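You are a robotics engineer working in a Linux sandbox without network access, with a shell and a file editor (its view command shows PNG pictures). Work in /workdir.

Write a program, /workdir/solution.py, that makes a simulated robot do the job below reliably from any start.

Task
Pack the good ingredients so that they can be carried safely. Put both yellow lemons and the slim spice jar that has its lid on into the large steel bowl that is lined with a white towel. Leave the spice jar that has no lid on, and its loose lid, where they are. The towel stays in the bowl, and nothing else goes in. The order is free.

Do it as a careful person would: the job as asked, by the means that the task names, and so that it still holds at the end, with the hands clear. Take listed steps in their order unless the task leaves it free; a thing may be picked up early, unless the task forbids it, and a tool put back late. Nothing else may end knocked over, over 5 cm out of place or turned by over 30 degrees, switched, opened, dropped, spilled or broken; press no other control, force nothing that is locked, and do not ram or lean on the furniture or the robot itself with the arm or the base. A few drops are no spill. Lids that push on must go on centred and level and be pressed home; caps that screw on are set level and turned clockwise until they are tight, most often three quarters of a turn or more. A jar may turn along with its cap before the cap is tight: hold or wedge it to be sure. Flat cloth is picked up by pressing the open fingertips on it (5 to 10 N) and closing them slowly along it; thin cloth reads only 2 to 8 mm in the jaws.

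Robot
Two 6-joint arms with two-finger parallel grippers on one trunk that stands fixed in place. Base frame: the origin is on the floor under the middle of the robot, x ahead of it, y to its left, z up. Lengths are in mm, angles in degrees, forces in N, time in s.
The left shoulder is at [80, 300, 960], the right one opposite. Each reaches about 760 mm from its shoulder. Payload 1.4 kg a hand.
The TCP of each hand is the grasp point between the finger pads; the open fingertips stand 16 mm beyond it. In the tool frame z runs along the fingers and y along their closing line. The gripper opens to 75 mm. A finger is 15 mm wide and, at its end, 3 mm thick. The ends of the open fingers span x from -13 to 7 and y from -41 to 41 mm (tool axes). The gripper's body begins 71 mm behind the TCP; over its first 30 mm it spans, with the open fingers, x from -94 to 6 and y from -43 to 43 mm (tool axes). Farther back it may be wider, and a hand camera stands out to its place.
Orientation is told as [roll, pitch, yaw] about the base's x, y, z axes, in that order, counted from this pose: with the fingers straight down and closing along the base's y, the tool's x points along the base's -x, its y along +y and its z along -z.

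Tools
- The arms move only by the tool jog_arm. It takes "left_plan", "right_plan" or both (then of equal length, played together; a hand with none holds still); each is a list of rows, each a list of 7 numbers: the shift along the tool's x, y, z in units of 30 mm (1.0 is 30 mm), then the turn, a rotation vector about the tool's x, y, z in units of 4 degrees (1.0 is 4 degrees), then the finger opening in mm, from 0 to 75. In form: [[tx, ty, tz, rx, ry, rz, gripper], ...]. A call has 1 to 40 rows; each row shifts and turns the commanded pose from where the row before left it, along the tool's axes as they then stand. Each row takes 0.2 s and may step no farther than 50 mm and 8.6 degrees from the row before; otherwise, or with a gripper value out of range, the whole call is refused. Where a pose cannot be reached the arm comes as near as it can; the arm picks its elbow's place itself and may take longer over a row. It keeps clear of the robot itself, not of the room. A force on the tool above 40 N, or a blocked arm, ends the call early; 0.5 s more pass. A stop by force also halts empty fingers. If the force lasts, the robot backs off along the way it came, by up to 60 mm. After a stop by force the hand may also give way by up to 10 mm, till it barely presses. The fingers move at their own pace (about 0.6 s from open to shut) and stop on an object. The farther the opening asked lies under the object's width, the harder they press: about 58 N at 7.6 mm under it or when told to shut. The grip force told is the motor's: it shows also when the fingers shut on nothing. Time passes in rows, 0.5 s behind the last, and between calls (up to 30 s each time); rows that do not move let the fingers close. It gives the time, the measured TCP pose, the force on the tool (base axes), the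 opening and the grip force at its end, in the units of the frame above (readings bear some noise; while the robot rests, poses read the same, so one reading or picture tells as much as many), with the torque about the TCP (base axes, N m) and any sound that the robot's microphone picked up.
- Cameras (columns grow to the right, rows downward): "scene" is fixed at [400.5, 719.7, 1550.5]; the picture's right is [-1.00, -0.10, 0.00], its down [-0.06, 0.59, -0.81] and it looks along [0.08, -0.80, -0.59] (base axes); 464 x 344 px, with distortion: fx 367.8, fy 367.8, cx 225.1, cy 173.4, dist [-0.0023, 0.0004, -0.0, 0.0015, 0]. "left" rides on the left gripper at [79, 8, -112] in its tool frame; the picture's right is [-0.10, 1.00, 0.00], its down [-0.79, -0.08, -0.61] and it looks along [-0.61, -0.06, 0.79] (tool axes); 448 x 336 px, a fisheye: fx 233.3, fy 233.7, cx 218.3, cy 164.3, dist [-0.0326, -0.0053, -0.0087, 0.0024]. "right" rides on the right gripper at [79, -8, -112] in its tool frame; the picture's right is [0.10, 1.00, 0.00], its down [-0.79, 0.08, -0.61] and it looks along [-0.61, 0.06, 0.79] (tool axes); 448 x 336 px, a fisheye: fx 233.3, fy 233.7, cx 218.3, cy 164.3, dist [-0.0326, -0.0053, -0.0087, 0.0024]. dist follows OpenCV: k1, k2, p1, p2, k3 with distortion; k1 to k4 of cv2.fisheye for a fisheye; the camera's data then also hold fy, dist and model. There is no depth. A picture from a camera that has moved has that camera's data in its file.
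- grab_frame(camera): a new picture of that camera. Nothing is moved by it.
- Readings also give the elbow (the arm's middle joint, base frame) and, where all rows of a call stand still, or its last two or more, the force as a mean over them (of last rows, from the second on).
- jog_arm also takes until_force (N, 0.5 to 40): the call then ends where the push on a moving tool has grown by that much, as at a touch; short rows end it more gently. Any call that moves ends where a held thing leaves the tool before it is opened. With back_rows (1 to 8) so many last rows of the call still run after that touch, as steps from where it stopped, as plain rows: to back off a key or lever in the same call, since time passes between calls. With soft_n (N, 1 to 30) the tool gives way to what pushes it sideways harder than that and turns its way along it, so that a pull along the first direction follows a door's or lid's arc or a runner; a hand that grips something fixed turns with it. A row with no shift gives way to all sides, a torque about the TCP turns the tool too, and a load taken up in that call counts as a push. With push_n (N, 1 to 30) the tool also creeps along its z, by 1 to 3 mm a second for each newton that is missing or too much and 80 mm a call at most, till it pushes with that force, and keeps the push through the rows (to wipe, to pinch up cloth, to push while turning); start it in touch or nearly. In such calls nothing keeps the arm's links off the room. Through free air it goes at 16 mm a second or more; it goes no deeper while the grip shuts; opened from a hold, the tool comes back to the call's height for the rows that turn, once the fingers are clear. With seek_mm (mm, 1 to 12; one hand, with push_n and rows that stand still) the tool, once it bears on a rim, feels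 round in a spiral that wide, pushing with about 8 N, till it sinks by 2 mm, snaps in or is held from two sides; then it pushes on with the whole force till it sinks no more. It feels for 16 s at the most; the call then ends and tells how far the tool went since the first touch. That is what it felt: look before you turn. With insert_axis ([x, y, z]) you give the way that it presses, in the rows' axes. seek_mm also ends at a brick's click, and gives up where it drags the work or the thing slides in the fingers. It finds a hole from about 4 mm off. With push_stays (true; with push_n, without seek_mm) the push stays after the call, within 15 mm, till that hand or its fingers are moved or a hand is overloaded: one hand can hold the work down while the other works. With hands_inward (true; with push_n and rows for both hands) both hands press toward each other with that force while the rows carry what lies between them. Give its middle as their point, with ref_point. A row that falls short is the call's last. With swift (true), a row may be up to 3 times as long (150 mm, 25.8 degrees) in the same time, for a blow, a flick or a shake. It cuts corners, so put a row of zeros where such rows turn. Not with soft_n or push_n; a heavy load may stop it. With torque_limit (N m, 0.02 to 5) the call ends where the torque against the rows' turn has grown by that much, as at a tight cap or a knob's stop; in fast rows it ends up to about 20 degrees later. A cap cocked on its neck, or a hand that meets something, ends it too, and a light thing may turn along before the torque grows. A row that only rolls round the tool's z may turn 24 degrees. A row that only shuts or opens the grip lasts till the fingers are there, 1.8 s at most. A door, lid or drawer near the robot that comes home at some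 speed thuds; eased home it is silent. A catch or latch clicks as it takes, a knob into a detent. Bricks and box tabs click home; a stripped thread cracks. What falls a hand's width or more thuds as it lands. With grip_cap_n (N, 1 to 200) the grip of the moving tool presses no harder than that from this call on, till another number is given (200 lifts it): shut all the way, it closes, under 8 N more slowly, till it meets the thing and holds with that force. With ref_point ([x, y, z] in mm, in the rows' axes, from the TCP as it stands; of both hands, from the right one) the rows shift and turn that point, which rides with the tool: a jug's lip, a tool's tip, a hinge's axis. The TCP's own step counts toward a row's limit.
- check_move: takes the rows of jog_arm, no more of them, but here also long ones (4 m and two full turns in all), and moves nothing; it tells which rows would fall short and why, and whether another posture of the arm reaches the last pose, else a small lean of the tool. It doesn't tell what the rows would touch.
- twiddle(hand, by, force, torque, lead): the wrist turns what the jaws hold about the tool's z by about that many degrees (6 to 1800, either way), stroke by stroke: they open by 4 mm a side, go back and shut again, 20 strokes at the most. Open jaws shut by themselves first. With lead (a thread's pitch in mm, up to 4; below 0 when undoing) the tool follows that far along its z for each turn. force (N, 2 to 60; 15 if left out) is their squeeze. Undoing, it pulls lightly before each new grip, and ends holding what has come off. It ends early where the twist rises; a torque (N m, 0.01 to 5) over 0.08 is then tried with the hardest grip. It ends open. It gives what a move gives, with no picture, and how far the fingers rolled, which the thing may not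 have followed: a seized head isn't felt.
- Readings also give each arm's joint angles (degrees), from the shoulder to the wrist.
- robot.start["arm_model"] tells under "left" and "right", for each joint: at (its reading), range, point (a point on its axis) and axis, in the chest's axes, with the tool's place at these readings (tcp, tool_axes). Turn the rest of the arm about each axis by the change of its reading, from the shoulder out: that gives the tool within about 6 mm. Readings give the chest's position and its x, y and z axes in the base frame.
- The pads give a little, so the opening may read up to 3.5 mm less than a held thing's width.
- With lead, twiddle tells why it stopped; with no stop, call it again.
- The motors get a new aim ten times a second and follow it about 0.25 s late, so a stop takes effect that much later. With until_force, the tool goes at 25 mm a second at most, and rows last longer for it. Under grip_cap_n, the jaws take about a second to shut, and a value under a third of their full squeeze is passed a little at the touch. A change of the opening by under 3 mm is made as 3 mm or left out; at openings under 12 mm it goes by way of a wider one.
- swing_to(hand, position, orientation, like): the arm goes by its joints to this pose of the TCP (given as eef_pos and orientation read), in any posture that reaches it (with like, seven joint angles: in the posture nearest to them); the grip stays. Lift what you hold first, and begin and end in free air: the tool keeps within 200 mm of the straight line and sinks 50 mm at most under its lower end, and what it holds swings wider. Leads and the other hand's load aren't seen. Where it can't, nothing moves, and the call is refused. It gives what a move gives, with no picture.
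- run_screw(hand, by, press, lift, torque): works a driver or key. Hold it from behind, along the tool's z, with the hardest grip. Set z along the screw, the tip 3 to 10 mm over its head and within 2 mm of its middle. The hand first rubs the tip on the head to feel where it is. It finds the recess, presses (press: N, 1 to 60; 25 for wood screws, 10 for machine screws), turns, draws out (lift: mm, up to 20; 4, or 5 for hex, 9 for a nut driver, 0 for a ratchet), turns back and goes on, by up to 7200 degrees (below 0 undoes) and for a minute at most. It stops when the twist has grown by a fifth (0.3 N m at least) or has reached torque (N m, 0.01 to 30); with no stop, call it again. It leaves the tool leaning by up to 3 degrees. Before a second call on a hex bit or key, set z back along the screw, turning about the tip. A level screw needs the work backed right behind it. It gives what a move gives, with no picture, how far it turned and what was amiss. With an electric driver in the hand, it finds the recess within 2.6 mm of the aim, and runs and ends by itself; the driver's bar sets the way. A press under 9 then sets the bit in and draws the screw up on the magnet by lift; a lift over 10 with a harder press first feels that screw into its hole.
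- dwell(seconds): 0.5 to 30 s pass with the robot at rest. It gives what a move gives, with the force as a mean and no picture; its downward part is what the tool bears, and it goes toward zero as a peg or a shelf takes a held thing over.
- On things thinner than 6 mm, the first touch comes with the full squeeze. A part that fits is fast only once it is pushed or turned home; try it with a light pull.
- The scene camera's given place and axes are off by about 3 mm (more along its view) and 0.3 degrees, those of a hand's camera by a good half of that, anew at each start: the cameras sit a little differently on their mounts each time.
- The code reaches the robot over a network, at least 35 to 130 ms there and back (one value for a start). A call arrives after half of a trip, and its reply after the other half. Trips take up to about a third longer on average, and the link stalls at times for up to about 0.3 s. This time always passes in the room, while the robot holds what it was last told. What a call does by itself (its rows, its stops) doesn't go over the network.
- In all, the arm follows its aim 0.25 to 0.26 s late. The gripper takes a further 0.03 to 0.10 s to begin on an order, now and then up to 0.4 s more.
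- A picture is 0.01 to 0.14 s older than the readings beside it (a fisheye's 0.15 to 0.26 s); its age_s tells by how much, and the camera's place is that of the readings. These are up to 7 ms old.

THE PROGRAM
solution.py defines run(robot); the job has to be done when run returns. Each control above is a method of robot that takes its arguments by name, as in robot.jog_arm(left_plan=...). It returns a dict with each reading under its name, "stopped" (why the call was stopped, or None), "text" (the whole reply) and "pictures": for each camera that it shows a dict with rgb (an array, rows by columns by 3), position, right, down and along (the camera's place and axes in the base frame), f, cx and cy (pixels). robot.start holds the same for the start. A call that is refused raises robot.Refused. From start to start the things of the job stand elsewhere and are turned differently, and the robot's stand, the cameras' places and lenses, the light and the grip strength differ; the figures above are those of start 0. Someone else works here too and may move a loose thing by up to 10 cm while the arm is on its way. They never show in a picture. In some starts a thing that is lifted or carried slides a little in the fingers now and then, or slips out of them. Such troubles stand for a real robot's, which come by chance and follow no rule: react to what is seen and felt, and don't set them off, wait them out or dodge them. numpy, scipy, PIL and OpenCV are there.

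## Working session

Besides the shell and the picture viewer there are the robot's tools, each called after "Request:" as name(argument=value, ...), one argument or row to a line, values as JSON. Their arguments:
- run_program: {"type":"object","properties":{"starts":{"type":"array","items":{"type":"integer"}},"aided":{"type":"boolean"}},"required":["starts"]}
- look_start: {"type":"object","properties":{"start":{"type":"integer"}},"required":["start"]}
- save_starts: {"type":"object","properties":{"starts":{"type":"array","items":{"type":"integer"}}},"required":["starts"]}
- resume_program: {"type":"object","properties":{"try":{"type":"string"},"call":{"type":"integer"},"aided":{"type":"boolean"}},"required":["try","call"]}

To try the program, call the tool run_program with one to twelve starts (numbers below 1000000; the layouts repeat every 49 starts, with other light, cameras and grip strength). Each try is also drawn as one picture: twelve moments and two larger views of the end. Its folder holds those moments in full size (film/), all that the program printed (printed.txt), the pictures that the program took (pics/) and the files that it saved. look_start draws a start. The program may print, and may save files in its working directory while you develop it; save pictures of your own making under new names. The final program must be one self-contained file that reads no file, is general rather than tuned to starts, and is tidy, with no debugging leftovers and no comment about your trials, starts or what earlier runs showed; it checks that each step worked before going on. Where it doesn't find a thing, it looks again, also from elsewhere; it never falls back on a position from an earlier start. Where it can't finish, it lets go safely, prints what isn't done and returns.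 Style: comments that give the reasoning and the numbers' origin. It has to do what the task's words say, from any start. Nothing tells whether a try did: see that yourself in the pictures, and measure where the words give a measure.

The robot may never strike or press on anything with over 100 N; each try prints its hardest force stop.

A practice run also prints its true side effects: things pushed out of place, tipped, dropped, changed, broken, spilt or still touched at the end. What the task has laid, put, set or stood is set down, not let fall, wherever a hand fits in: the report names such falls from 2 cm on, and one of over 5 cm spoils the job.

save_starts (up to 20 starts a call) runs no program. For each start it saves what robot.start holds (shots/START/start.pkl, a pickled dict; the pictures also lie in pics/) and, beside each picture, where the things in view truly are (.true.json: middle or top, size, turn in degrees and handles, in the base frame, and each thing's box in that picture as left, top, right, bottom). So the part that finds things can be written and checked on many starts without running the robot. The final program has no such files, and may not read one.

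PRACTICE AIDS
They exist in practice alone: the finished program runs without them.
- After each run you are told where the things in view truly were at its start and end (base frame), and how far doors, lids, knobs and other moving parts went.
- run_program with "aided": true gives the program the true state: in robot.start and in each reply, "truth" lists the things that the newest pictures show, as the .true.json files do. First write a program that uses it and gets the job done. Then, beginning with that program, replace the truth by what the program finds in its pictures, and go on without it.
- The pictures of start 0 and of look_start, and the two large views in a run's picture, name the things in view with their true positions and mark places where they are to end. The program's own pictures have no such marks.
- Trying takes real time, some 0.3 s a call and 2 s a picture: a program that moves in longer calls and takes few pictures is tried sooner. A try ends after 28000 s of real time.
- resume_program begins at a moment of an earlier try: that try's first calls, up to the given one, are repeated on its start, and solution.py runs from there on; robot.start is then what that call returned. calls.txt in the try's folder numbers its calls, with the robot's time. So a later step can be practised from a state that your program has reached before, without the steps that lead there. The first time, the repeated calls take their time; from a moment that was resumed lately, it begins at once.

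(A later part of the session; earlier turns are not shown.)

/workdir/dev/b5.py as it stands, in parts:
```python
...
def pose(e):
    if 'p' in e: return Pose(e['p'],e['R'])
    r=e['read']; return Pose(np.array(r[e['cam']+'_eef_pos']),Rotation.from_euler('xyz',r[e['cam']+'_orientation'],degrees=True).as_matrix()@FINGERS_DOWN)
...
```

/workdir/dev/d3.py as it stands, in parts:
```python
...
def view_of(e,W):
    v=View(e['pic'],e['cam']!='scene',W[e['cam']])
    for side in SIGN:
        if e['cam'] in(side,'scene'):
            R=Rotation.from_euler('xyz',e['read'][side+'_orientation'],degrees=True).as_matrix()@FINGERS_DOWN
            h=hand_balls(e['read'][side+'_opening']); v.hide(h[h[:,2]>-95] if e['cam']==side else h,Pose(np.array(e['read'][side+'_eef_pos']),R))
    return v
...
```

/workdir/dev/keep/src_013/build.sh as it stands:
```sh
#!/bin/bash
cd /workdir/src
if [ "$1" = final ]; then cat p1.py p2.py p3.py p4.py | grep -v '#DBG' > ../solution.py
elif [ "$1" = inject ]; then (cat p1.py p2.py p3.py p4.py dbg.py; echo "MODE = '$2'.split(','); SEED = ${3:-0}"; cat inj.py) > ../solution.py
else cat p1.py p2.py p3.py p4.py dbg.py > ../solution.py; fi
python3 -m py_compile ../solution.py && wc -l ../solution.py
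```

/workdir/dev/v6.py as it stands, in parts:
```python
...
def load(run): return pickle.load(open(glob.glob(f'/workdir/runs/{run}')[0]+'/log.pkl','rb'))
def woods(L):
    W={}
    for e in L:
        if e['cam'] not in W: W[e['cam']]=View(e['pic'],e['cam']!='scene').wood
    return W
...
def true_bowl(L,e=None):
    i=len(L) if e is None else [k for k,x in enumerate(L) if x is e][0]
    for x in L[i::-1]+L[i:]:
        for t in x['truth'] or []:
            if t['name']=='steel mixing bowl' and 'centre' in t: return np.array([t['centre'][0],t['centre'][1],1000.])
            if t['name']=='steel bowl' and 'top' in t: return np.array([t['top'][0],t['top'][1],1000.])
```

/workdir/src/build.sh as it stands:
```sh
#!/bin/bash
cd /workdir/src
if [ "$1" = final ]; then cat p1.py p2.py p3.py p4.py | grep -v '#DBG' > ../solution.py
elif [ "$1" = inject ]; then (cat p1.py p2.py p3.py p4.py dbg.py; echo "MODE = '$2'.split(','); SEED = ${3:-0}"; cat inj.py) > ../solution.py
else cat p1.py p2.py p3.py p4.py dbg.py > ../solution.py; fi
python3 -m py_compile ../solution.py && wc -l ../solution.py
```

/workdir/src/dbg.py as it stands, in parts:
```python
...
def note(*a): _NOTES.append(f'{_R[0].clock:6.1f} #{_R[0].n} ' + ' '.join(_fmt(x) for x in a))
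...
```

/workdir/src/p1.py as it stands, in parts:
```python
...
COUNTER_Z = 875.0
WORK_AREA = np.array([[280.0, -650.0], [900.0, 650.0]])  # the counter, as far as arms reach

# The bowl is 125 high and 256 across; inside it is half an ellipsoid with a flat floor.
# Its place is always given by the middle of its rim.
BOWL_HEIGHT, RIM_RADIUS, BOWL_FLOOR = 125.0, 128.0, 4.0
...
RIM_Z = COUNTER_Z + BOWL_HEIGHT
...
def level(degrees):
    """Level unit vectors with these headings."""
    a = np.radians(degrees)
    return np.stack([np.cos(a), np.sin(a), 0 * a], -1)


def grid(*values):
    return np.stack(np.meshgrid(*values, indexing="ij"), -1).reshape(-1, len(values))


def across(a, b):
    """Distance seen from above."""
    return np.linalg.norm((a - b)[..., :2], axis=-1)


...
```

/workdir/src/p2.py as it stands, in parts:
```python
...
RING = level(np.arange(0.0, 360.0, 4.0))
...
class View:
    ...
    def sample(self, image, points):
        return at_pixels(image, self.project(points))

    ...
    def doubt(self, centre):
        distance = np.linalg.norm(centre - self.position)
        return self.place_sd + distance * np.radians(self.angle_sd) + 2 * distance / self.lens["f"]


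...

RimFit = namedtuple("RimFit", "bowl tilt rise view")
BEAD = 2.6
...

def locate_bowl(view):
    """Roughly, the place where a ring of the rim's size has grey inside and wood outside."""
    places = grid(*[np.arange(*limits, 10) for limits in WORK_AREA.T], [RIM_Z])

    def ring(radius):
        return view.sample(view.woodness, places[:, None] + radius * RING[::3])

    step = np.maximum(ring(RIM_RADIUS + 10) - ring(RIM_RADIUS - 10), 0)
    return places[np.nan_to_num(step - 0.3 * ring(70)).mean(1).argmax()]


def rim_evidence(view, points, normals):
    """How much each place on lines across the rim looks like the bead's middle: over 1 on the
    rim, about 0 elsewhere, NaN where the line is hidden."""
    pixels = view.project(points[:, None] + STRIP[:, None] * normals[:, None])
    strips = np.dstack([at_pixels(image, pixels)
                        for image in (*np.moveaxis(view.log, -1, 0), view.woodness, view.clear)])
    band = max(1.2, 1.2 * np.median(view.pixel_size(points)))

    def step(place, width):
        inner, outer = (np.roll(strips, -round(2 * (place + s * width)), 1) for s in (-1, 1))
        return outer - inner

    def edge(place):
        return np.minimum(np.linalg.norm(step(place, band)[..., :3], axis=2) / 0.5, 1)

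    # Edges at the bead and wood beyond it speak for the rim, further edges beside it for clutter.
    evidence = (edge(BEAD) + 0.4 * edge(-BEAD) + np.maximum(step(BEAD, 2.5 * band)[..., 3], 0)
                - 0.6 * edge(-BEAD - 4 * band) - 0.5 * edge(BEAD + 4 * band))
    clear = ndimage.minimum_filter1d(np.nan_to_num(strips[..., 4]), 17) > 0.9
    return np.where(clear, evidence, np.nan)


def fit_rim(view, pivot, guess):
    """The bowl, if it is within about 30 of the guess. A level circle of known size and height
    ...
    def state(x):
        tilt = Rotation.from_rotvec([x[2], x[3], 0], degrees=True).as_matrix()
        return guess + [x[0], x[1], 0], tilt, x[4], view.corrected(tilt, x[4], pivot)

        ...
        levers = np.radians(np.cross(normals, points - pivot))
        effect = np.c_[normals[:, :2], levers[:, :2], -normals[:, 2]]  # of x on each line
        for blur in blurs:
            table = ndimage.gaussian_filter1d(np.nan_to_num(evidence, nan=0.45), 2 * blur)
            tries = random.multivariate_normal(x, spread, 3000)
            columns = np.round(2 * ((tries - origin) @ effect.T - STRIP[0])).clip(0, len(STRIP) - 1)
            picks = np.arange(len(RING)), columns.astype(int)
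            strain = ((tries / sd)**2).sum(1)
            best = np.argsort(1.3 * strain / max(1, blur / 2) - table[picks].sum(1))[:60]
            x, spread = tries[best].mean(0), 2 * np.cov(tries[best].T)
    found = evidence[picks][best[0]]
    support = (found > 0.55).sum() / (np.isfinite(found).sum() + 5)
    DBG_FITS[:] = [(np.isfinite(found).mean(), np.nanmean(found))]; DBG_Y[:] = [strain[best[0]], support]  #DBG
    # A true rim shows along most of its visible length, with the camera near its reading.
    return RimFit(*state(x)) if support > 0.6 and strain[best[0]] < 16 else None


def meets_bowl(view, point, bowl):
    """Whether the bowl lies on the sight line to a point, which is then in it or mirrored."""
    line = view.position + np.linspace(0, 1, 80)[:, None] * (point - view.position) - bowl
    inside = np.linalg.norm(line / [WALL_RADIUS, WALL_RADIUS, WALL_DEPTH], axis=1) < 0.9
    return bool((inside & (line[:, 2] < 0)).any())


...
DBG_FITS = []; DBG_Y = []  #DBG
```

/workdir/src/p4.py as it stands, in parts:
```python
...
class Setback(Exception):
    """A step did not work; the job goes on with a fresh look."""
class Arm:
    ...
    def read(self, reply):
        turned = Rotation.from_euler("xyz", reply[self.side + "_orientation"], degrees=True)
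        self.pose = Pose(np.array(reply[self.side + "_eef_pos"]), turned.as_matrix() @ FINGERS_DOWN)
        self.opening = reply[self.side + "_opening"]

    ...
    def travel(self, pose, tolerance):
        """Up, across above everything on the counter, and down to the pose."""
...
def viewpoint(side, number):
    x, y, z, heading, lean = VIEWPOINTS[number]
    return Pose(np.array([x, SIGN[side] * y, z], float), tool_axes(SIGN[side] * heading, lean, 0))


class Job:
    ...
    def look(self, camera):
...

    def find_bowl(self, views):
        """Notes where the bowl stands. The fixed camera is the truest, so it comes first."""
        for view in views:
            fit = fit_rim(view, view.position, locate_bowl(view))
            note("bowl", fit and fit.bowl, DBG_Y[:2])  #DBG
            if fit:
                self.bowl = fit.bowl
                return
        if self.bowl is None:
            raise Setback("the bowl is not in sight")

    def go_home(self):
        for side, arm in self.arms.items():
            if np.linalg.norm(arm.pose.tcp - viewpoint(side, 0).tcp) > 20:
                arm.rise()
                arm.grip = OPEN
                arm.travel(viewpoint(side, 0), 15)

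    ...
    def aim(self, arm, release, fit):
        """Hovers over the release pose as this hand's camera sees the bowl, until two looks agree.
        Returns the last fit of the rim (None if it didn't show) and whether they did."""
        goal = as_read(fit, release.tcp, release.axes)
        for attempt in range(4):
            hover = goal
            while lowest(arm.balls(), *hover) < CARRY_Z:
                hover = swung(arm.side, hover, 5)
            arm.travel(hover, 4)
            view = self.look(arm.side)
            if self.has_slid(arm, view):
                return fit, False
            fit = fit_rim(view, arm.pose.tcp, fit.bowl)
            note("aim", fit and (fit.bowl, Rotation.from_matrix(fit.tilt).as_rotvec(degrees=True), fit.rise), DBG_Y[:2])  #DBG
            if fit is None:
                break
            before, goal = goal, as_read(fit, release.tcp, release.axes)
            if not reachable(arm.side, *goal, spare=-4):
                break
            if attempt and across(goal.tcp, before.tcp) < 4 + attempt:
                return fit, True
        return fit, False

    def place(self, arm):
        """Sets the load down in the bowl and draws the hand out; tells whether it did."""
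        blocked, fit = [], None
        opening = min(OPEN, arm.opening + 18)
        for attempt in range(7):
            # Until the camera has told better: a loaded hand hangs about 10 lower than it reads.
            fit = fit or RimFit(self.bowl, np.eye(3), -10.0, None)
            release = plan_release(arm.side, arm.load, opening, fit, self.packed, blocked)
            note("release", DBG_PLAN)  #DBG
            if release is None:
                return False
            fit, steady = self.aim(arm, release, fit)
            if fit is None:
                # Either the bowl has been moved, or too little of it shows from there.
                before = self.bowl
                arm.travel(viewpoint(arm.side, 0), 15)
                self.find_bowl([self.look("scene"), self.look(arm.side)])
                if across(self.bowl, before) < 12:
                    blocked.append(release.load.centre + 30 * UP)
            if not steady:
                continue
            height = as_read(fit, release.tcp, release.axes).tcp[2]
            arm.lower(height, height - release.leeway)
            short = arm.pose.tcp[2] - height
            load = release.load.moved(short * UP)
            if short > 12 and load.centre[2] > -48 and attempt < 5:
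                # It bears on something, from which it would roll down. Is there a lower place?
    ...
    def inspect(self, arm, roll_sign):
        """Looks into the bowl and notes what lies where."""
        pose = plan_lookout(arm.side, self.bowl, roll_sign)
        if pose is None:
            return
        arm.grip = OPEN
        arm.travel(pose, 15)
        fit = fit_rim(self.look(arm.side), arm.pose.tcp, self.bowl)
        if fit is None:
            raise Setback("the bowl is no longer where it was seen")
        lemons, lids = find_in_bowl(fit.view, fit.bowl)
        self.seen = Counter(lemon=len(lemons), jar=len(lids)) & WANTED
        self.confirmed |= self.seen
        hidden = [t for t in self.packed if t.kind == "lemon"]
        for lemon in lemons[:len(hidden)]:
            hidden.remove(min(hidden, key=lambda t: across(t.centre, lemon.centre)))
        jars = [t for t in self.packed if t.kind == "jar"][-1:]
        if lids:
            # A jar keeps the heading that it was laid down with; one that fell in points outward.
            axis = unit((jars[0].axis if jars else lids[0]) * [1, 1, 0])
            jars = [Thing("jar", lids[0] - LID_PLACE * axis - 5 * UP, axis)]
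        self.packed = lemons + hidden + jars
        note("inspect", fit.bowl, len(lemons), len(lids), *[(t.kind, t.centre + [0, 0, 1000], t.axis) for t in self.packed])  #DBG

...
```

```bash
cd /workdir/dev; cat > d4.py <<'E'
# hover views: does locate_bowl work from there?
from d3 import *
E=[]
for g in sys.argv[1:]:
  for r in sorted(glob.glob('/workdir/runs/'+g)):
    L=pickle.load(open(r+'/log.pkl','rb')); W=woods(L); s=r[-12:]
    for e in L:
        if e['tag'] not in('aim','inspect'): continue
        b=true_bowl(L,e); v=view_of(e,W); tcp=np.array(e['read'][e['cam']+'_eef_pos'])
        g=locate_bowl(v); fit=fit_rim(v,tcp,g); E.append((across(g,b),across(fit.bowl,b) if fit else np.nan))
        s+=f" {e['tag'][0]}{across(g,b):.0f}/{fit and round(float(across(fit.bowl,b)))}"
    print(s,flush=True)
E=np.array(E); print(np.nanpercentile(E,[50,90,100],axis=0),np.isnan(E[:,1]).mean())
E
python3 d4.py '012_*' '014_*'
```

```text
/012_start24 a0/2 a0/1 i290/290 a10/11 a14/12 i10/10 a0/4 a0/4 i10/7
/012_start31 a0/2 a0/4 i0/5 a0/3 a0/2 i14/9 a0/1 a0/1 i14/4
/012_start32 a10/4 a10/6 i10/2 a10/3 a10/2 i10/4 a10/7 a10/7 i14/10
/012_start33 a14/11 a14/11 i0/3 a0/3 a0/4 i10/7 a0/4 a0/3 i14/0
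/012_start34 a10/2 a10/3 i14/4 a0/1 a0/1 a0/2 i10/3 a10/7 a10/6 i32/32
/012_start35 a14/10 a10/9 i10/6 a10/11 a10/14 a272/None a286/None i10/6 a262/None a272/276 i0/6
/012_start36 a10/5 a10/1 i20/6 a14/4 a10/2 i20/5 a200/200 a10/9 i13/10
/012_start37 a0/0 a0/2 i0/1 a0/3 a0/4 i0/1 a10/3 a10/5 i0/5
/012_start38 a0/2 a10/5 i20/0 a10/7 a0/6 i0/6 a10/5 a0/5 i20/1
/012_start39 a0/0 a0/8 i20/3 a14/9 a14/9 i20/5 a10/6 a0/5 i10/1
/014_start50 a20/8 a10/6 a0/3 i0/4 a14/10 a14/7 a10/7 a14/7 i10/9 a10/5 a10/6 a10/7 i22/5
/014_start53 a14/8 a10/6 a14/4 i20/13 a20/15 a20/18 a10/16 i10/14 a164/None a302/None a10/1 a22/4 i0/3
/014_start57 a10/4 a10/5 i10/5 a0/4 a0/1 a0/2 i10/7 a14/2 a10/3 a14/1 i10/3
/014_start63 a215/None a10/9 a0/4 i2/4 a8/1 a12/3 a8/1 i2/3 a225/None a253/None a14/6 i2/4
/014_start71 a10/18 a10/3 a10/6 i30/27 a14/7 a14/11 a14/12 i20/13 a10/4 a10/4 a10/5 i10/1
/014_start80 a0/4 a0/4 a0/4 i10/8 a10/5 a10/7 a10/7 a10/7 i0/5 a14/2 a0/3 a0/3 i0/7
[[ 10.           4.6965747 ]
 [ 20.          11.23801296]
 [302.32432916 290.26816147]] 0.04790419161676647
```

```bash
cd /workdir/src; python3 - <<'E'
import re
p=open('p2.py').read()
old=p[p.index('def locate_bowl(view):'):p.index('def rim_evidence')]
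new='''def locate_bowl(view, middle, span):
    """Roughly, the place where a ring of the rim's size has grey inside and wood outside."""
    steps = np.arange(-span, span + 1.0, 10)
    places = middle + grid(steps, steps, [0])
    places = places[across(places, middle) <= span]

    def ring(radius):
        return view.sample(view.woodness, places[:, None] + radius * RING[::3])

    step = np.maximum(ring(RIM_RADIUS + 10) - ring(RIM_RADIUS - 10), 0)
    return places[np.nan_to_num(step - 0.3 * ring(70)).mean(1).argmax()]


'''
p=p.replace(old,new)
p=p.replace('''def meets_bowl(view, point, bowl):''','''def find_rim(view, pivot, guess):
    """The rim where it is expected, or else as far off as someone may have moved the bowl."""
    return fit_rim(view, pivot, guess) or fit_rim(view, pivot, locate_bowl(view, guess, 120))


def meets_bowl(view, point, bowl):''')
open('p2.py','w').write(p)
p=open('p1.py').read()
p=p.replace('''WORK_AREA = np.array([[280.0, -650.0], [900.0, 650.0]])  # the counter, as far as arms reach
''','''WORK_AREA = np.array([[280.0, -650.0], [900.0, 650.0]])  # the counter, as far as arms reach
SHARED_X, SHARED_SPAN = 530.0, 250  # middle and radius of its part that both arms reach into
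''')
open('p1.py','w').write(p)
p=open('p4.py').read()
old=p[p.index('    def find_bowl(self, views):'):p.index('    def go_home')]
new='''    def find_bowl(self, views):
        """Notes where the bowl stands and tells whether that is news. The fixed camera is the
        truest, so it comes first; but no look from afar is as true as one from over the bowl."""
        for view in views:
            fit = fit_rim(view, view.position,
                          locate_bowl(view, np.array([SHARED_X, 0, RIM_Z]), SHARED_SPAN))
            note("bowl", fit and fit.bowl, DBG_Y[:2])  #DBG
            if fit:
                news = self.bowl is None or across(fit.bowl, self.bowl) > 2 * view.doubt(fit.bowl)
                self.bowl = fit.bowl if news else self.bowl
                return news
        if self.bowl is None:
            raise Setback("the bowl is not in sight")
        return False

'''
p=p.replace(old,new)
p=p.replace('''            fit = fit_rim(view, arm.pose.tcp, fit.bowl)
''','''            fit = find_rim(view, arm.pose.tcp, fit.bowl)
''')
p=p.replace('''                before = self.bowl
                arm.travel(viewpoint(arm.side, 0), 15)
                self.find_bowl([self.look("scene"), self.look(arm.side)])
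                if across(self.bowl, before) < 12:
''','''                arm.travel(viewpoint(arm.side, 0), 15)
                if not self.find_bowl([self.look("scene"), self.look(arm.side)]):
''')
p=p.replace('''fit = fit_rim(self.look(arm.side), arm.pose.tcp, self.bowl)''','''fit = find_rim(self.look(arm.side), arm.pose.tcp, self.bowl)''')
open('p4.py','w').write(p)
E
cd ../dev; cat > d4.py <<'E'
# hover views: find_rim from a guess that is 30..110 off
from d3 import *
E=[]; rng=np.random.default_rng(1)
for g in sys.argv[1:]:
  for r in sorted(glob.glob('/workdir/runs/'+g)):
    L=pickle.load(open(r+'/log.pkl','rb')); W=woods(L); s=r[-12:]
    for e in L:
        if e['tag'] not in('aim','inspect'): continue
        b=true_bowl(L,e); v=view_of(e,W); tcp=np.array(e['read'][e['cam']+'_eef_pos'])
        d=rng.uniform(30,105); g=b+d*level(rng.uniform(0,360)); f1=fit_rim(v,tcp,g); fit=find_rim(v,tcp,g); E.append((d,across(fit.bowl,b) if fit else np.nan))
        s+=f" {e['tag'][0]}{d:.0f}{'*' if f1 else '/'}{fit and round(float(across(fit.bowl,b)))}"
    print(s,flush=True)
E=np.array(E); print(np.nanpercentile(E,[50,90,100],axis=0),np.isnan(E[:,1]).mean())
E
python3 d4.py '012_*' '014_*'; sed -i 's/locate_bowl(v)/locate_bowl(v,np.array([SHARED_X,0,RIM_Z]),SHARED_SPAN)/' d2.py d3.py; python3 d3.py '010_start18' '010_start20' '011_start2[457]' '012_start3[25]'
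```

```text
/012_start24 a68*43 a41*24 i53/9 a92/10 a71/10 i87/11 a55/3 a53/4 i40*14
/012_start31 a45*20 a86/5 i66/7 a102/2 a71/2 i42*10 a69/1 a77/3 i76*63
/012_start32 a33*7 a64/8 i78/2 a74/2 a93/2 i68/3 a41/7 a81/7 i44/8
/012_start33 a44*11 a94/12 i96/3 a51/2 a78/4 i93/6 a46/5 a90/4 i41*13
/012_start34 a97/4 a74/4 i81/4 a92/1 a80/1 a88/3 i92*95 a92/6 a58/6 i82/31
/012_start35 a60*36 a50*30 i38*13 a59/11 a79/15 a95/10 a91/11 i71/5 a105/7 a49*13 i49*28
/012_start36 a82/5 a58/2 i80/5 a74/4 a84/2 i64/5 a38/6 a51/9 i53/6
/012_start37 a103/4 a89/3 i75*62 a82/4 a36*2 i46*22 a68/3 a52/5 i69*59
/012_start38 a102/3 a52/3 i39*15 a44/7 a47/7 i59*44 a77/5 a69/5 i60*58
/012_start39 a45*18 a87/10 i78/6 a59/9 a31*8 i103/5 a86/5 a46/6 i31*10
/014_start50 a105*105 a94/3 a90/4 i57*39 a32*13 a58/8 a40*17 a72/8 i89/6 a95/5 a75/5 a89/7 i36*32
/014_start53 a71/8 a70/6 a33*2 i81/10 a42/16 a42/18 a41/17 i51*37 a33*19 a44*27 a64/11 a102/2 i80*64
/014_start57 a100/3 a39*6 i37*12 a50/3 a52/3 a86/3 i75/5 a62/1 a42/2 a31*2 i46*12
/014_start63 a65/5 a54/8 a92/7 i37/4 a87/2 a40*11 a55*35 i61/3 a100/4 a39*17 a65/4 i77/5
/014_start71 a32*19 a89/3 a80/4 i42*36 a35*7 a78/10 a56/12 i35*15 a51/5 a72/4 a62/4 i102/1
/014_start80 a93/4 a59/4 a77/8 i60/7 a79/3 a35*11 a46*10 a104/8 i57*30 a78/1 a35*2 a50/3 i90/7
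[[ 64.94499309   6.48168417]
 [ 93.2660041   29.57615186]
 [104.92694117 105.11067806]] 0.0
/010_start18 s: g252 fNone s0.46 l: g 28 f12   s0.86 r: g 20 f13   s0.81 l:8 l:14 o:7
/010_start20 s: g 14 f10   s0.95 l: g 22 f12   s0.79 r: g 51 f52   s0.69 l:9 l:5 o:16
/011_start24 s: g  0 f4    s0.93 l: g 45 f40   s0.76 r: g 28 f25   s0.77 l:3 l:41 o:12
/011_start25 s: g 10 f7    s0.94 l: g 86 fNone s0.59 r: g 45 fNone s0.57 l:14 l:7 o:20
/011_start27 s: g 10 f7    s0.95 l: g 10 f5    s0.93 r: g 42 fNone s0.60 l:- l:46 o:22
/012_start32 s: g 14 f13   s0.95 l: g 50 fNone s0.91 r: g 22 f15   s0.79 l:7 l:17 o:8
/012_start35 s: g 10 f8    s0.95 l: g 50 f45   s0.76 r: g 91 f97   s0.79 l:18 l:21 o:10
```

```bash
cd /workdir/src; python3 - <<'E'
p=open('p2.py').read()
p=p.replace('''RimFit = namedtuple("RimFit", "bowl tilt rise view")''','''RimFit = namedtuple("RimFit", "bowl tilt rise view merit", defaults=(None, 0.0))''')
old=p[p.index("            best = np.argsort(1.3 * strain"):p.index("def meets_bowl")]
new='''            merit = table[picks].sum(1) - 1.3 * strain / max(1, blur / 2)
            best = np.argsort(-merit)[:60]
            x, spread = tries[best].mean(0), 2 * np.cov(tries[best].T)
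    found = evidence[picks][best[0]]
    support = (found > 0.55).sum() / (np.isfinite(found).sum() + 5)
    DBG_FITS[:] = [(np.isfinite(found).mean(), np.nanmean(found))]; DBG_Y[:] = [strain[best[0]], support]  #DBG
    # A true rim shows along most of its visible length, with the camera near its reading.
    return RimFit(*state(x), merit[best[0]]) if support > 0.6 and strain[best[0]] < 16 else None


def find_rim(view, pivot, guess):
    """The rim where it is expected or, if that fits better, where the bowl has been moved to."""
    fits = [fit_rim(view, pivot, guess)]
    elsewhere = locate_bowl(view, guess, 120)
    if fits[0] is None or across(elsewhere, guess) > 30:
        fits.append(fit_rim(view, pivot, elsewhere))
    return max(filter(None, fits), key=lambda fit: fit.merit, default=None)


'''
p=p.replace(old,new)
open('p2.py','w').write(p)
p=open('p4.py').read()
p=p.replace('RimFit(self.bowl, np.eye(3), -10.0, None)','RimFit(self.bowl, np.eye(3), -10.0)')
open('p4.py','w').write(p)
E
cd ../dev; cat > d4.py <<'E'
# hover views: find_rim from a guess that is good or 25..110 off
from d3 import *
E=[]; rng=np.random.default_rng(1)
for g in sys.argv[1:]:
  for r in sorted(glob.glob('/workdir/runs/'+g)):
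    L=pickle.load(open(r+'/log.pkl','rb')); W=woods(L); s=r[-12:]
    for e in L:
        if e['tag'] not in('aim','inspect'): continue
        b=true_bowl(L,e); v=view_of(e,W); tcp=np.array(e['read'][e['cam']+'_eef_pos'])
        d=rng.uniform(25,105); g=b+d*level(rng.uniform(0,360)); fit=find_rim(v,tcp,g)
        g0=b+[*rng.normal(0,5,2),0]; f0=find_rim(v,tcp,g0); f1=fit_rim(v,tcp,g0)
        E.append([across(f.bowl,b) if f else np.nan for f in (fit,f0,f1)])
        if not (E[-1][0]<22 and E[-1][1]<20): s+=f" {e['tag'][0]}{e['n']} d{d:.0f} {np.round(E[-1])} m{[f and round(f.merit) for f in (fit,f0,f1)]}"
    print(s,flush=True)
E=np.array(E); print(np.nanpercentile(E,[50,90,100],axis=0),np.isnan(E).mean(0))
E
time python3 d4.py '011_*' '012_*' '014_*'
```

```text
s/011_start2 i161 d75 [51.  2.  2.] m[63, 64, 64]
/011_start21
/011_start23
/011_start24
/011_start25 a20 d67 [nan  2.  2.] m[None, 62, 62] a24 d49 [ 7. nan nan] m[60, None, None]
/011_start26
/011_start27 a134 d74 [nan 10. 10.] m[None, 83, 83]
/011_start28 a19 d50 [31. nan nan] m[48, None, None]
/011_start29 a23 d65 [nan  7. nan] m[None, 57, None]
/011_start30
/012_start24
/012_start31
/012_start32
/012_start33
/012_start34
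/012_start35
/012_start36
/012_start37
/012_start38
/012_start39
/014_start50
/014_start53 a159 d83 [26.  3.  3.] m[62, 64, 64]
/014_start57
/014_start63
/014_start71 i65 d76 [38.  6.  6.] m[60, 68, 68]
/014_start80
[[ 5.29940819  4.64868796  4.64494626]
 [12.59168186  9.08305605  9.07400946]
 [50.66956472 19.3350368  18.11537253]] [0.01158301 0.00772201 0.01158301]<string>:173: RuntimeWarning: Mean of empty slice

real	1m19.168s
user	2m35.357s
sys	0m0.309s
```

```bash
cd /workdir/src; sed -i 's/, -10.0, None)/, -10.0)/g' inj.py; ./build.sh inject droplemon,dropjar
```

```text
1381 ../solution.py
```

Request:
run_program(
  starts=[509,523,999,502,514,986,1004,495],
  aided=true,
)

```text
start 509: the program ran to its end; ended at 306 s after 228 calls; force stops 0; side effects: spice was dropped, not set down; lemon was dropped, not set down; oregano jar was let fall 18 cm into its place; lemon was let fall 14 cm into its place; picture: runs/019_start509/film.png
truly, at the start (base frame, mm): oregano jar middle [449.0, 339.0, 925.0], turned -87.0 degrees; steel bowl top [580.0, 0.0, 879.0], turned -90.0 degrees; lemon middle [576.0, 355.0, 903.0]; lemon middle [486.0, -302.0, 903.0]; lid middle [449.0, 339.0, 969.0], turned -87.0 degrees; steel mixing bowl middle [580.0, 0.0, 937.0], turned -90.0 degrees
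truly, at the end (base frame, mm): lemon middle [614.0, -26.0, 909.0]; lemon middle [555.0, 58.0, 934.0]; white dish towel middle [540.0, -11.0, 922.0], its own corners [[537.0, 83.0, 922.0], [502.0, -66.0, 938.0], [584.0, -29.0, 891.0], [561.0, 24.0, 882.0]], 19% lying open; steel mixing bowl middle [579.0, 0.0, 937.0], turned -90.0 degrees; lid middle [700.0, -280.0, 884.0], turned -90.0 degrees
Setback: injected drop
Setback: injected drop
Done: both lemons and the closed jar were seen in the bowl.
calls 228 clock 305 pics 38

start 523: the program ran to its end; ended at 209 s after 157 calls; force stops 0; side effects: lemon was dropped, not set down; lemon was let fall 18 cm into its place; picture: runs/019_start523/film.png
truly, at the start (base frame, mm): oregano jar middle [498.0, 347.0, 925.0], turned -76.0 degrees; steel bowl top [580.0, 0.0, 879.0], turned -90.0 degrees; lemon middle [557.0, 250.0, 903.0]; lemon middle [457.0, -207.0, 903.0]; lid middle [498.0, 347.0, 969.0], turned -76.0 degrees; white dish towel middle [576.0, -1.0, 919.0], its own corners [[532.0, 42.0, 892.0], [547.0, -53.0, 890.0], [638.0, -30.0, 919.0], [625.0, 78.0, 956.0]], 20% lying open; steel mixing bowl middle [580.0, 0.0, 937.0], turned -90.0 degrees; cumin jar middle [720.0, -200.0, 925.0], turned -90.0 degrees
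truly, at the end (base frame, mm): oregano jar middle [570.0, -11.0, 915.0], turned -26.0 degrees; lemon middle [617.0, 54.0, 931.0]; lemon middle [631.0, -9.0, 925.0]; lid middle [700.0, -280.0, 884.0], turned -90.0 degrees; steel mixing bowl middle [579.0, 2.0, 937.0], turned -88.0 degrees
Setback: injected drop
Setback: injected drop
Done: both lemons and the closed jar were seen in the bowl.
calls 157 clock 208 pics 39

start 999: the program ran to its end; ended at 223 s after 140 calls; force stops 0; side effects: spice/cap on the floor; lemon on the floor; spice broken; spilled 37 ml or g; spice/cap was pushed out of place; something was spilt; picture: runs/019_start999/film.png
truly, at the start (base frame, mm): oregano jar middle [449.0, 339.0, 925.0], turned -87.0 degrees; steel bowl top [580.0, 0.0, 879.0], turned -90.0 degrees; lemon middle [576.0, 355.0, 903.0]; lemon middle [486.0, -302.0, 903.0]; lid middle [449.0, 339.0, 969.0], turned -87.0 degrees; lid middle [700.0, -280.0, 884.0], turned -90.0 degrees; white dish towel middle [576.0, -1.0, 919.0], its own corners [[532.0, 42.0, 892.0], [547.0, -53.0, 890.0], [638.0, -30.0, 919.0], [625.0, 78.0, 956.0]], 20% lying open; steel mixing bowl middle [580.0, 0.0, 937.0], turned -90.0 degrees; cumin jar middle [720.0, -200.0, 925.0], turned -90.0 degrees
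truly, at the end (base frame, mm): oregano jar middle [5500.0, -48999.0, -59950.0], turned -100.0 degrees; steel bowl top [580.0, 0.0, 879.0], turned -90.0 degrees; lemon middle [253.0, 253.0, 29.0]; lemon middle [589.0, 44.0, 917.0]; white dish towel middle [568.0, -15.0, 921.0], its own corners [[515.0, 31.0, 901.0], [506.0, -68.0, 934.0], [652.0, -17.0, 941.0], [576.0, 63.0, 890.0]], 25% lying open; lid middle [700.0, -280.0, 884.0], turned -90.0 degrees; steel mixing bowl middle [580.0, 0.0, 937.0], turned -90.0 degrees
Setback: injected drop
Setback: injected drop
Setback: the bowl is no longer where it was seen
Not done. Not seen in the bowl: 1 lemon, 1 jar.
calls 140 clock 222 pics 42

start 502: the program ran to its end; ended at 308 s after 217 calls; force stops 0; side effects: lemon on the floor; picture: runs/019_start502/film.png
truly, at the start (base frame, mm): oregano jar middle [442.0, 191.0, 925.0], turned -148.0 degrees; lemon middle [582.0, 215.0, 903.0]; lemon middle [521.0, -319.0, 903.0]; lid middle [442.0, 191.0, 969.0], turned -148.0 degrees; lid middle [700.0, -280.0, 884.0], turned -90.0 degrees; white dish towel middle [576.0, -1.0, 919.0], its own corners [[532.0, 42.0, 892.0], [547.0, -53.0, 890.0], [638.0, -30.0, 919.0], [625.0, 78.0, 956.0]], 20% lying open; steel mixing bowl middle [580.0, 0.0, 937.0], turned -90.0 degrees; cumin jar middle [720.0, -200.0, 925.0], turned -90.0 degrees
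truly, at the end (base frame, mm): oregano jar middle [597.0, -1.0, 912.0], turned -27.0 degrees; lemon middle [646.0, 0.0, 932.0]; lemon middle [336.0, 339.0, 28.0]; lid middle [580.0, -40.0, 923.0], turned -27.0 degrees; white dish towel middle [550.0, 6.0, 917.0], its own corners [[517.0, 49.0, 908.0], [528.0, -46.0, 897.0], [619.0, -30.0, 890.0], [606.0, 97.0, 936.0]], 18% lying open; lid middle [700.0, -280.0, 884.0], turned -90.0 degrees; steel mixing bowl middle [579.0, 1.0, 937.0], turned -90.0 degrees
Setback: injected drop
Setback: injected drop
Not done. Not seen in the bowl: 1 lemon.
calls 217 clock 308 pics 47

start 514: the program ran to its end; ended at 490 s after 409 calls; force stops 0; side effects: steel bowl was pushed out of place; picture: runs/019_start514/film.png
truly, at the start (base frame, mm): oregano jar middle [506.0, 197.0, 925.0], turned -112.0 degrees; lemon middle [699.0, 207.0, 903.0]; lemon middle [616.0, -419.0, 903.0]; lid middle [506.0, 197.0, 969.0], turned -112.0 degrees; white dish towel middle [626.0, -51.0, 919.0], its own corners [[582.0, -8.0, 892.0], [597.0, -103.0, 890.0], [688.0, -80.0, 919.0], [675.0, 28.0, 956.0]], 20% lying open; steel mixing bowl middle [630.0, -50.0, 937.0], turned -90.0 degrees; cumin jar middle [770.0, -250.0, 925.0], turned -90.0 degrees
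truly, at the end (base frame, mm): oregano jar middle [720.0, 28.0, 919.0], turned -36.0 degrees; lemon middle [753.0, -26.0, 923.0]; lemon middle [704.0, -150.0, 903.0]
solution.py:373: RuntimeWarning: Mean of empty slice
  DBG_FITS[:] = [(np.isfinite(found).mean(), np.nanmean(found))]; DBG_Y[:] = [strain[best[0]], support]  #DBG
Setback: injected drop
Setback: injected drop
Setback: the right arm was stopped: stopped in row 2 (right hand): the arm was blocked (hand on something outside); the commanded pose is now the measured one
Setback: the right arm was stopped: stopped in row 3 (right hand): the arm was blocked (hand on something outside); the commanded pose is now the measured one
Setback: the right arm was stopped: stopped in row 2 (right hand): the arm was blocked (hand on something outside); the commanded pose is now the measured one
Setback: the lemon did not get below the rim
Setback: the lemon did not get below the rim
Setback: the lemon did not get below the rim
Setback: the lemon did not get below the rim
Setback: the lemon did not get below the rim
Setback: the lemon did not get below the rim
Setback: the lemon did not get below the rim
Setback: the lemon did not get below the rim
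Not done. Not seen in the bowl: 1 lemon.
calls 409 clock 490 pics 76

start 986: the program ran to its end; ended at 281 s after 201 calls; force stops 0; side effects: lemon on the floor; picture: runs/019_start986/film.png
truly, at the start (base frame, mm): oregano jar middle [515.0, 234.0, 925.0], turned -101.0 degrees; lemon middle [663.0, 303.0, 903.0]; lemon middle [534.0, -373.0, 903.0]; lid middle [515.0, 234.0, 969.0], turned -101.0 degrees; white dish towel middle [576.0, -1.0, 919.0], its own corners [[532.0, 42.0, 892.0], [547.0, -53.0, 890.0], [638.0, -30.0, 919.0], [625.0, 78.0, 956.0]], 20% lying open; steel mixing bowl middle [580.0, 0.0, 937.0], turned -90.0 degrees; cumin jar middle [720.0, -200.0, 925.0], turned -90.0 degrees
truly, at the end (base frame, mm): oregano jar middle [600.0, 32.0, 921.0], turned -23.0 degrees; steel bowl top [577.0, 11.0, 879.0], turned -86.0 degrees; lemon middle [550.0, -28.0, 929.0]; lemon middle [321.0, -1787.0, 28.0]; lid middle [607.0, 74.0, 933.0], turned -23.0 degrees; steel mixing bowl middle [577.0, 11.0, 937.0], turned -86.0 degrees; lid middle [700.0, -280.0, 884.0], turned -90.0 degrees; white dish towel middle [570.0, 12.0, 905.0], its own corners [[531.0, 48.0, 887.0], [549.0, -44.0, 889.0], [647.0, -15.0, 917.0], [569.0, 95.0, 928.0]], 23% lying open
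truly, parts that move: induction plate power key slides from 0 (shut) to 2 (open) mm: -0 at the start, -0 to -0 on the way, -0 at the end; induction plate minus key slides from 0 (shut) to 2 (open) mm: -0 at the start, -0 to -0 on the way, -0 at the end; induction plate plus key slides from 0 (shut) to 2 (open) mm: -0 at the start, -0 to -0 on the way, -0 at the end
Setback: injected drop
Setback: injected drop
Not done. Not seen in the bowl: 1 lemon.
calls 201 clock 281 pics 52

start 1004: the program ran to its end; ended at 394 s after 281 calls; force stops 0; side effects: oregano jar was let fall 5 cm into its place; picture: runs/019_start1004/film.png
truly, at the start (base frame, mm): oregano jar middle [506.0, 197.0, 925.0], turned -112.0 degrees; lemon middle [699.0, 207.0, 903.0]; lemon middle [616.0, -419.0, 903.0]; lid middle [506.0, 197.0, 969.0], turned -112.0 degrees; white dish towel middle [626.0, -51.0, 919.0], its own corners [[582.0, -8.0, 892.0], [597.0, -103.0, 890.0], [688.0, -80.0, 919.0], [675.0, 28.0, 956.0]], 20% lying open; steel mixing bowl middle [630.0, -50.0, 937.0], turned -90.0 degrees; lid middle [750.0, -330.0, 884.0], turned -90.0 degrees; cumin jar middle [770.0, -250.0, 925.0], turned -90.0 degrees
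truly, at the end (base frame, mm): oregano jar middle [582.0, 243.0, 897.0], turned 147.0 degrees; lemon middle [639.0, -5.0, 912.0]; lemon middle [631.0, -77.0, 932.0]; lid middle [606.0, 280.0, 897.0], turned 147.0 degrees; white dish towel middle [618.0, -70.0, 907.0], its own corners [[574.0, -6.0, 901.0], [593.0, -112.0, 899.0], [688.0, -94.0, 918.0], [643.0, -2.0, 880.0]], 19% lying open; steel mixing bowl middle [630.0, -51.0, 937.0], turned -88.0 degrees
truly, parts that move: induction plate plus key slides from 0 (shut) to 2 (open) mm: -0 at the start, -0 to -0 on the way, -0 at the end
Setback: injected drop
Setback: the jar is no longer where it was seen
Setback: injected drop
Setback: the jar is no longer where it was seen
Setback: the jar is no longer where it was seen
Setback: the jar is no longer where it was seen
Setback: the jar is no longer where it was seen
Setback: the jar is no longer where it was seen
Setback: the jar is no longer where it was seen
Setback: the jar is no longer where it was seen
Setback: the jar is no longer where it was seen
Setback: the jar is no longer where it was seen
Setback: the jar is no longer where it was seen
Not done. Not seen in the bowl: 1 jar.
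calls 281 clock 394 pics 82

start 495: the program ran to its end; ended at 318 s after 244 calls; force stops 0; side effects: none; picture: runs/019_start495/film.png
truly, at the start (base frame, mm): oregano jar middle [457.0, 303.0, 925.0], turned 35.0 degrees; steel bowl top [530.0, 50.0, 879.0], turned -90.0 degrees; lemon middle [613.0, 245.0, 903.0]; lemon middle [393.0, -218.0, 903.0]; lid middle [457.0, 303.0, 969.0], turned 35.0 degrees; lid middle [650.0, -230.0, 884.0], turned -90.0 degrees; white dish towel middle [526.0, 49.0, 919.0], its own corners [[482.0, 92.0, 892.0], [497.0, -3.0, 890.0], [588.0, 20.0, 919.0], [575.0, 128.0, 956.0]], 20% lying open; steel mixing bowl middle [530.0, 50.0, 937.0], turned -90.0 degrees; cumin jar middle [670.0, -150.0, 925.0], turned -90.0 degrees
truly, at the end (base frame, mm): oregano jar middle [589.0, 38.0, 928.0], turned 177.0 degrees; lemon middle [527.0, -17.0, 931.0]; lemon middle [524.0, 70.0, 927.0]; steel mixing bowl middle [531.0, 49.0, 937.0], turned -93.0 degrees; white dish towel middle [525.0, 51.0, 903.0], its own corners [[480.0, 92.0, 895.0], [494.0, 0.0, 888.0], [586.0, 12.0, 901.0], [540.0, 136.0, 924.0]], 20% lying open; lid middle [593.0, 83.0, 925.0], turned 177.0 degrees; lid middle [650.0, -230.0, 884.0], turned -90.0 degrees; cumin jar middle [670.0, -150.0, 925.0], turned -90.0 degrees
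Setback: the left arm was stopped: stopped in row 7 (left hand): the held thing left the tool; the commanded pose is now the measured one
Setback: injected drop
Setback: the left arm was stopped: stopped in row 7 (left hand): the held thing left the tool; the commanded pose is now the measured one
Setback: injected drop
Done: both lemons and the closed jar were seen in the bowl.
calls 244 clock 318 pics 61
```

```bash
cd /workdir; cut -c1-230 runs/019_start514/notes.txt | awk '/INJECT drop lemon/{f=1} f' | grep -v ' reach ' | head -75
```

```text
  69.6 #45 INJECT drop lemon 0.30 [ 647.7 -282.4 1095.5]
  71.0 #46 TEXT (heard: thud)
  81.3 #51   T scene  lemo[699,207,903] lemo[712,-160,903] stee[629,-49,937]
  81.3 #52   T left  lemo[699,207,903] lemo[712,-160,903] stee[629,-49,937]
  81.3 #53   T right  oreg[639,-46,921] lemo[699,207,903] lemo[712,-160,903] stee[629,-49,937]
  81.3 #53 bowl None (0.00 0.00)
  81.3 #53 bowl [ 605.7   -5.8 1000. ] (2.1 0.77)
  81.3 #53 survey 0 (lemon [696.3 204.9 905. ] [-0.7  0.7  0. ] 24) (loose lid [ 756.9 -328.5  885.9] [0. 0. 1.] 59) (lemon [ 722.7 -154.6  899.3] [1. 0. 0.] 64)
  89.8 #58   T left  oreg[639,-46,921] lemo[699,207,903] lemo[712,-160,903] stee[629,-49,937] whit[622,-51,907] whit[995,81,982]
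  89.8 #58 sight left (lemon [702.1 202.5 888.6] [-0.5  0.9  0. ] 37)
  89.8 #58 grasp 0 False (20 18 4 48 506 -24 0 0 17) [-0.6  0.8  0. ]
  94.8 #63   T left  oreg[639,-46,921] lemo[699,207,903] lemo[712,-160,903] stee[629,-49,937] whit[622,-51,907] whit[995,81,982] stee[1085,164,899] big[1010,-35,935] biga[1010,-41,898]
  94.8 #63 sight left (lemon [706.1 202.  889.8] [-0.7  0.7  0. ] 36)
  94.8 #63 grasp 1 False (20 18 4 48 510 -24 0 0 20) [-0.6  0.8  0. ]
  97.6 #66   T left  oreg[639,-46,921] lemo[699,207,903] lemo[712,-160,903] stee[629,-49,937] whit[622,-51,907] whit[995,81,982] stee[1085,164,899] big[1010,-35,935] biga[1010,-41,898] whit[1109,353,892]
  97.6 #66 sight left (lemon [710.7 202.5 891.3] [-0.9  0.4  0. ] 34)
  97.6 #66 grasp 2 False (16 15 8 50 504 -29 0 0 24) [-0.6  0.8  0. ]
 101.3 #68 closed 51.1
 106.2 #71   T left  oreg[639,-46,921] lemo[696,210,1133] lemo[712,-160,903] stee[629,-49,937] whit[995,81,982] whit[622,-51,907] big[1010,-35,935]
 106.2 #71 in hand 50.9 [-2.5 -0.1  2.2] 
 106.2 #71 release (0 -36 -29 33 -110 925 925 920 930 -73)
 113.2 #73   T left  oreg[639,-46,921] lemo[574,-31,1118] lemo[712,-160,903] stee[629,-49,937] lid[598,-62,919] whit[622,-51,907] cumi[774,-252,925] lid[750,-330,884]
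 113.2 #73 in hand 50.9 [ 0.5 -1.1 -2.7] 
 113.2 #73 aim ([ 634.4  -45.5 1000. ] [-0.2 -1.6  0. ] 12.1) (3.5 0.90)
 113.2 #73 release (0 -64 -41 54 -110 942 942 942 956 -50)
 117.1 #76   T left  oreg[639,-46,921] lemo[604,-100,1122] lemo[712,-160,903] stee[629,-49,937] lid[598,-62,919] whit[622,-51,907] cumi[774,-252,925] lid[750,-330,884] big[1010,-35,935]
 117.1 #76 in hand 50.9 [ 1.6 -1.5 -1.7] 
 117.1 #76 aim ([ 638.5  -48.9 1000. ] [ 0.8 -2.9  0. ] 10.1) (1.98 0.87)
 118.6 #78   T left  oreg[639,-46,921] lemo[606,-105,1120] lemo[712,-160,903] stee[629,-49,937] lid[598,-62,919] whit[622,-51,907] cumi[774,-252,925] lid[750,-330,884] big[1010,-35,935]
 118.6 #78 in hand 50.9 [ 2.2 -1.6 -1.9] 
 118.6 #78 aim ([ 639.2  -50.  1000. ] [ 0.3 -2.3  0. ] 10.5) (1.65 0.89)
 134.6 #97 lower left [ 640.5 -122.5  956.9] 931.3 927.3 [  0.   -5.2  -1.7  -1.1  -1.7   0.4  -0.2  -3.8 -10.5  -6.6  -2.2  -5.8  -4.8  -4.2  -7.7  -6.2   0.1   5.6  10.3]
 134.6 #97 short 25.6 [ -0.  -64.  -33.1] (0 -64 -31 57 -100 967 967 952 964 -33)
 134.6 #98   T left down oreg[639,-47,919] lemo[623,-117,967] lemo[712,-160,903] stee[629,-49,937] whit[623,-52,904] cumi[774,-252,925] lid[750,-330,884] big[1010,-35,935] biga[1010,-41,898] smal[950,-378,927] whit[995,81,982]
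 136.1 #100   T left open oreg[639,-48,918] lemo[653,-109,935] lemo[712,-160,903] stee[629,-49,937] whit[623,-50,902] cumi[774,-252,925] lid[750,-330,884] big[1010,-35,935] biga[1010,-41,898] smal[950,-378,927] whit[995,81,982]
 138.0 #101 withdrawn [-10.9  15.4  48.2]
 144.2 #105   T left  oreg[631,-34,921] lemo[639,-109,929] lemo[712,-160,903] stee[629,-49,937] lid[593,-57,916] whit[619,-46,903] cumi[774,-252,925]
 144.2 #105 inspect [ 634.4  -44.8 1000. ] 1 1 (lemon [ 13.2 -64.8 930. ] [-0.1  1.   0. ]) (jar [  6.9   2.4 916. ] [-0.9 -0.3 -0. ])
 150.0 #107   T scene  oreg[631,-34,921] lemo[639,-109,929] lemo[712,-160,903] lid[593,-57,916] stee[629,-49,937]
 150.0 #108   T left  oreg[631,-34,921] lemo[639,-109,929] lemo[712,-160,903] stee[629,-49,937]
 150.0 #109   T right  oreg[631,-34,921] lemo[639,-109,929] lemo[712,-160,903] stee[629,-49,937]
 150.0 #109 bowl None (0.67 0.00)
 150.0 #109 bowl [ 601.4    0.7 1000. ] (2.5 0.75)
 150.0 #109 survey 0 (open jar [ 799.7 -243.1  906.9] [0. 0. 1.] 56) (loose lid [ 753.8 -327.4  887.7] [0. 0. 1.] 59) (lemon [ 718.9 -155.1  901.7] [1.  0.1 0. ] 63)
 158.6 #113   T right  lemo[639,-109,929] lemo[712,-160,903] cumi[774,-252,925] lid[750,-330,884] stee[629,-49,937] whit[619,-46,903] smal[950,-378,927] biga[1010,-41,898] big[1010,-35,935]
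 158.6 #113 sight right (lemon [ 725.4 -134.1  906.6] [0.3 1.  0. ] 51)
 158.6 #113 grasp 0 False (-52 24 5 70 497 -14 5 6 576) [0.9 0.4 0. ]
 164.3 #119   T right  lemo[646,-86,928] lemo[712,-160,903] cumi[774,-252,925] stee[629,-28,937] lid[750,-330,884] whit[620,-26,903] smal[950,-378,927] biga[1010,-41,898] big[1010,-35,935] whit[995,81,982]
 164.3 #119 sight right (lemon [ 716.8 -140.1  907.1] [0.8 0.6 0. ] 39)
 164.3 #119 grasp 1 False (-51 18 5 70 488 -14 5 6 556) [0.9 0.5 0. ]
 170.2 #125   T right  lemo[649,-81,928] lemo[712,-160,903] cumi[774,-252,925] stee[629,-24,938] whit[620,-22,903] smal[950,-378,927] biga[1010,-41,898] big[1010,-35,935] whit[995,81,982]
 170.2 #125 sight right (lemon [ 716.2 -129.2  904.2] [0.6 0.8 0. ] 38)
 170.2 #125 grasp 2 False (-60 1 5 70 489 -14 5 6 665) [0.7 0.7 0. ]
 175.2 #129 STOP stopped in row 2 (right hand): the arm was blocked (hand on something outside); the commanded pose is now the measured one | nts allow a turn about the tool's z of: [130.0, -100.0] / chest position: [-0.1, 0.0, 96
 183.7 #133   T scene  lemo[648,-69,926] lemo[712,-160,903]
 183.7 #134   T left  lemo[648,-69,926] lemo[712,-160,903]
 183.7 #135   T right  oreg[629,0,920] lemo[648,-69,926] lemo[712,-160,903]
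 183.7 #135 bowl None (0.50 0.40)
 183.7 #135 bowl [ 596.5   34.6 1000. ] (0.69 0.68)
 183.7 #135 survey 0 (open jar [ 785.5 -248.3  914.1] [0. 0. 1.] 55) (loose lid [ 756.3 -330.   886.7] [0. 0. 1.] 58) (lemon [ 727.4 -155.2  896.1] [1. 0. 0.] 59)
 192.5 #140   T right  lemo[649,-73,925] lemo[712,-160,903] stee[627,-19,940] cumi[774,-252,925] whit[617,-15,906] lid[750,-330,884] smal[950,-378,927] big[1010,-35,935] biga[1010,-41,898] whit[995,81,982]
 192.5 #140 sight right (lemon [ 726.5 -161.7  902. ] [-1.   0.1  0. ] 37) (loose lid [ 732.8 -320.8  897.6] [0. 0. 1.] 41)
 192.5 #140 grasp 0 False (17 15 4 52 507 4 5 6 29) [-1.   0.1  0. ]
 197.6 #146   T right  lemo[660,-90,918] lemo[712,-160,903] cumi[774,-252,925] stee[635,-44,952] whit[619,-34,923] lid[750,-330,884] smal[950,-378,927] biga[1010,-41,898] big[1010,-35,935] whit[995,81,982]
 197.6 #146 sight right (lemon [ 738.4 -154.1  897.2] [-1.   0.3  0. ] 40) (loose lid [ 744.5 -322.8  892.6] [0. 0. 1.] 43)
 197.6 #146 grasp 1 False (11 9 4 55 510 9 5 6 43) [-1.   0.1  0. ]
 202.5 #152   T right  lemo[676,-75,918] lemo[714,-155,903] cumi[774,-252,925] stee[654,-27,952] whit[640,-16,923] lid[750,-330,884] smal[950,-378,927] biga[1010,-41,898] big[1010,-35,935] whit[995,81,982]
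 202.5 #152 sight right (lemon [ 734.7 -152.1  897.2] [-0.9  0.4  0. ] 34) (loose lid [ 751.6 -325.2  888.8] [0. 0. 1.] 40)
 202.5 #152 grasp 1 False (10 21 4 55 507 9 5 6 45) [-1.   0.3  0. ]
 207.1 #155 STOP stopped in row 3 (right hand): the arm was blocked (hand on something outside); the commanded pose is now the measured one | ht joints allow a turn about the tool's z of: [110.0, -130.0] / chest position: [-0.1, -
 215.1 #159   T scene  oreg[678,12,920] lemo[695,-49,925] lemo[712,-152,903]
 215.1 #160   T left  oreg[678,12,920] lemo[695,-49,925] lemo[712,-152,903]
 215.1 #161   T right  oreg[678,12,920] lemo[695,-49,925] lemo[712,-152,903]
 215.1 #161 bowl None (0.86 0.40)
 215.1 #161 bowl [ 649.3   49.7 1000. ] (7.6 0.88)
```

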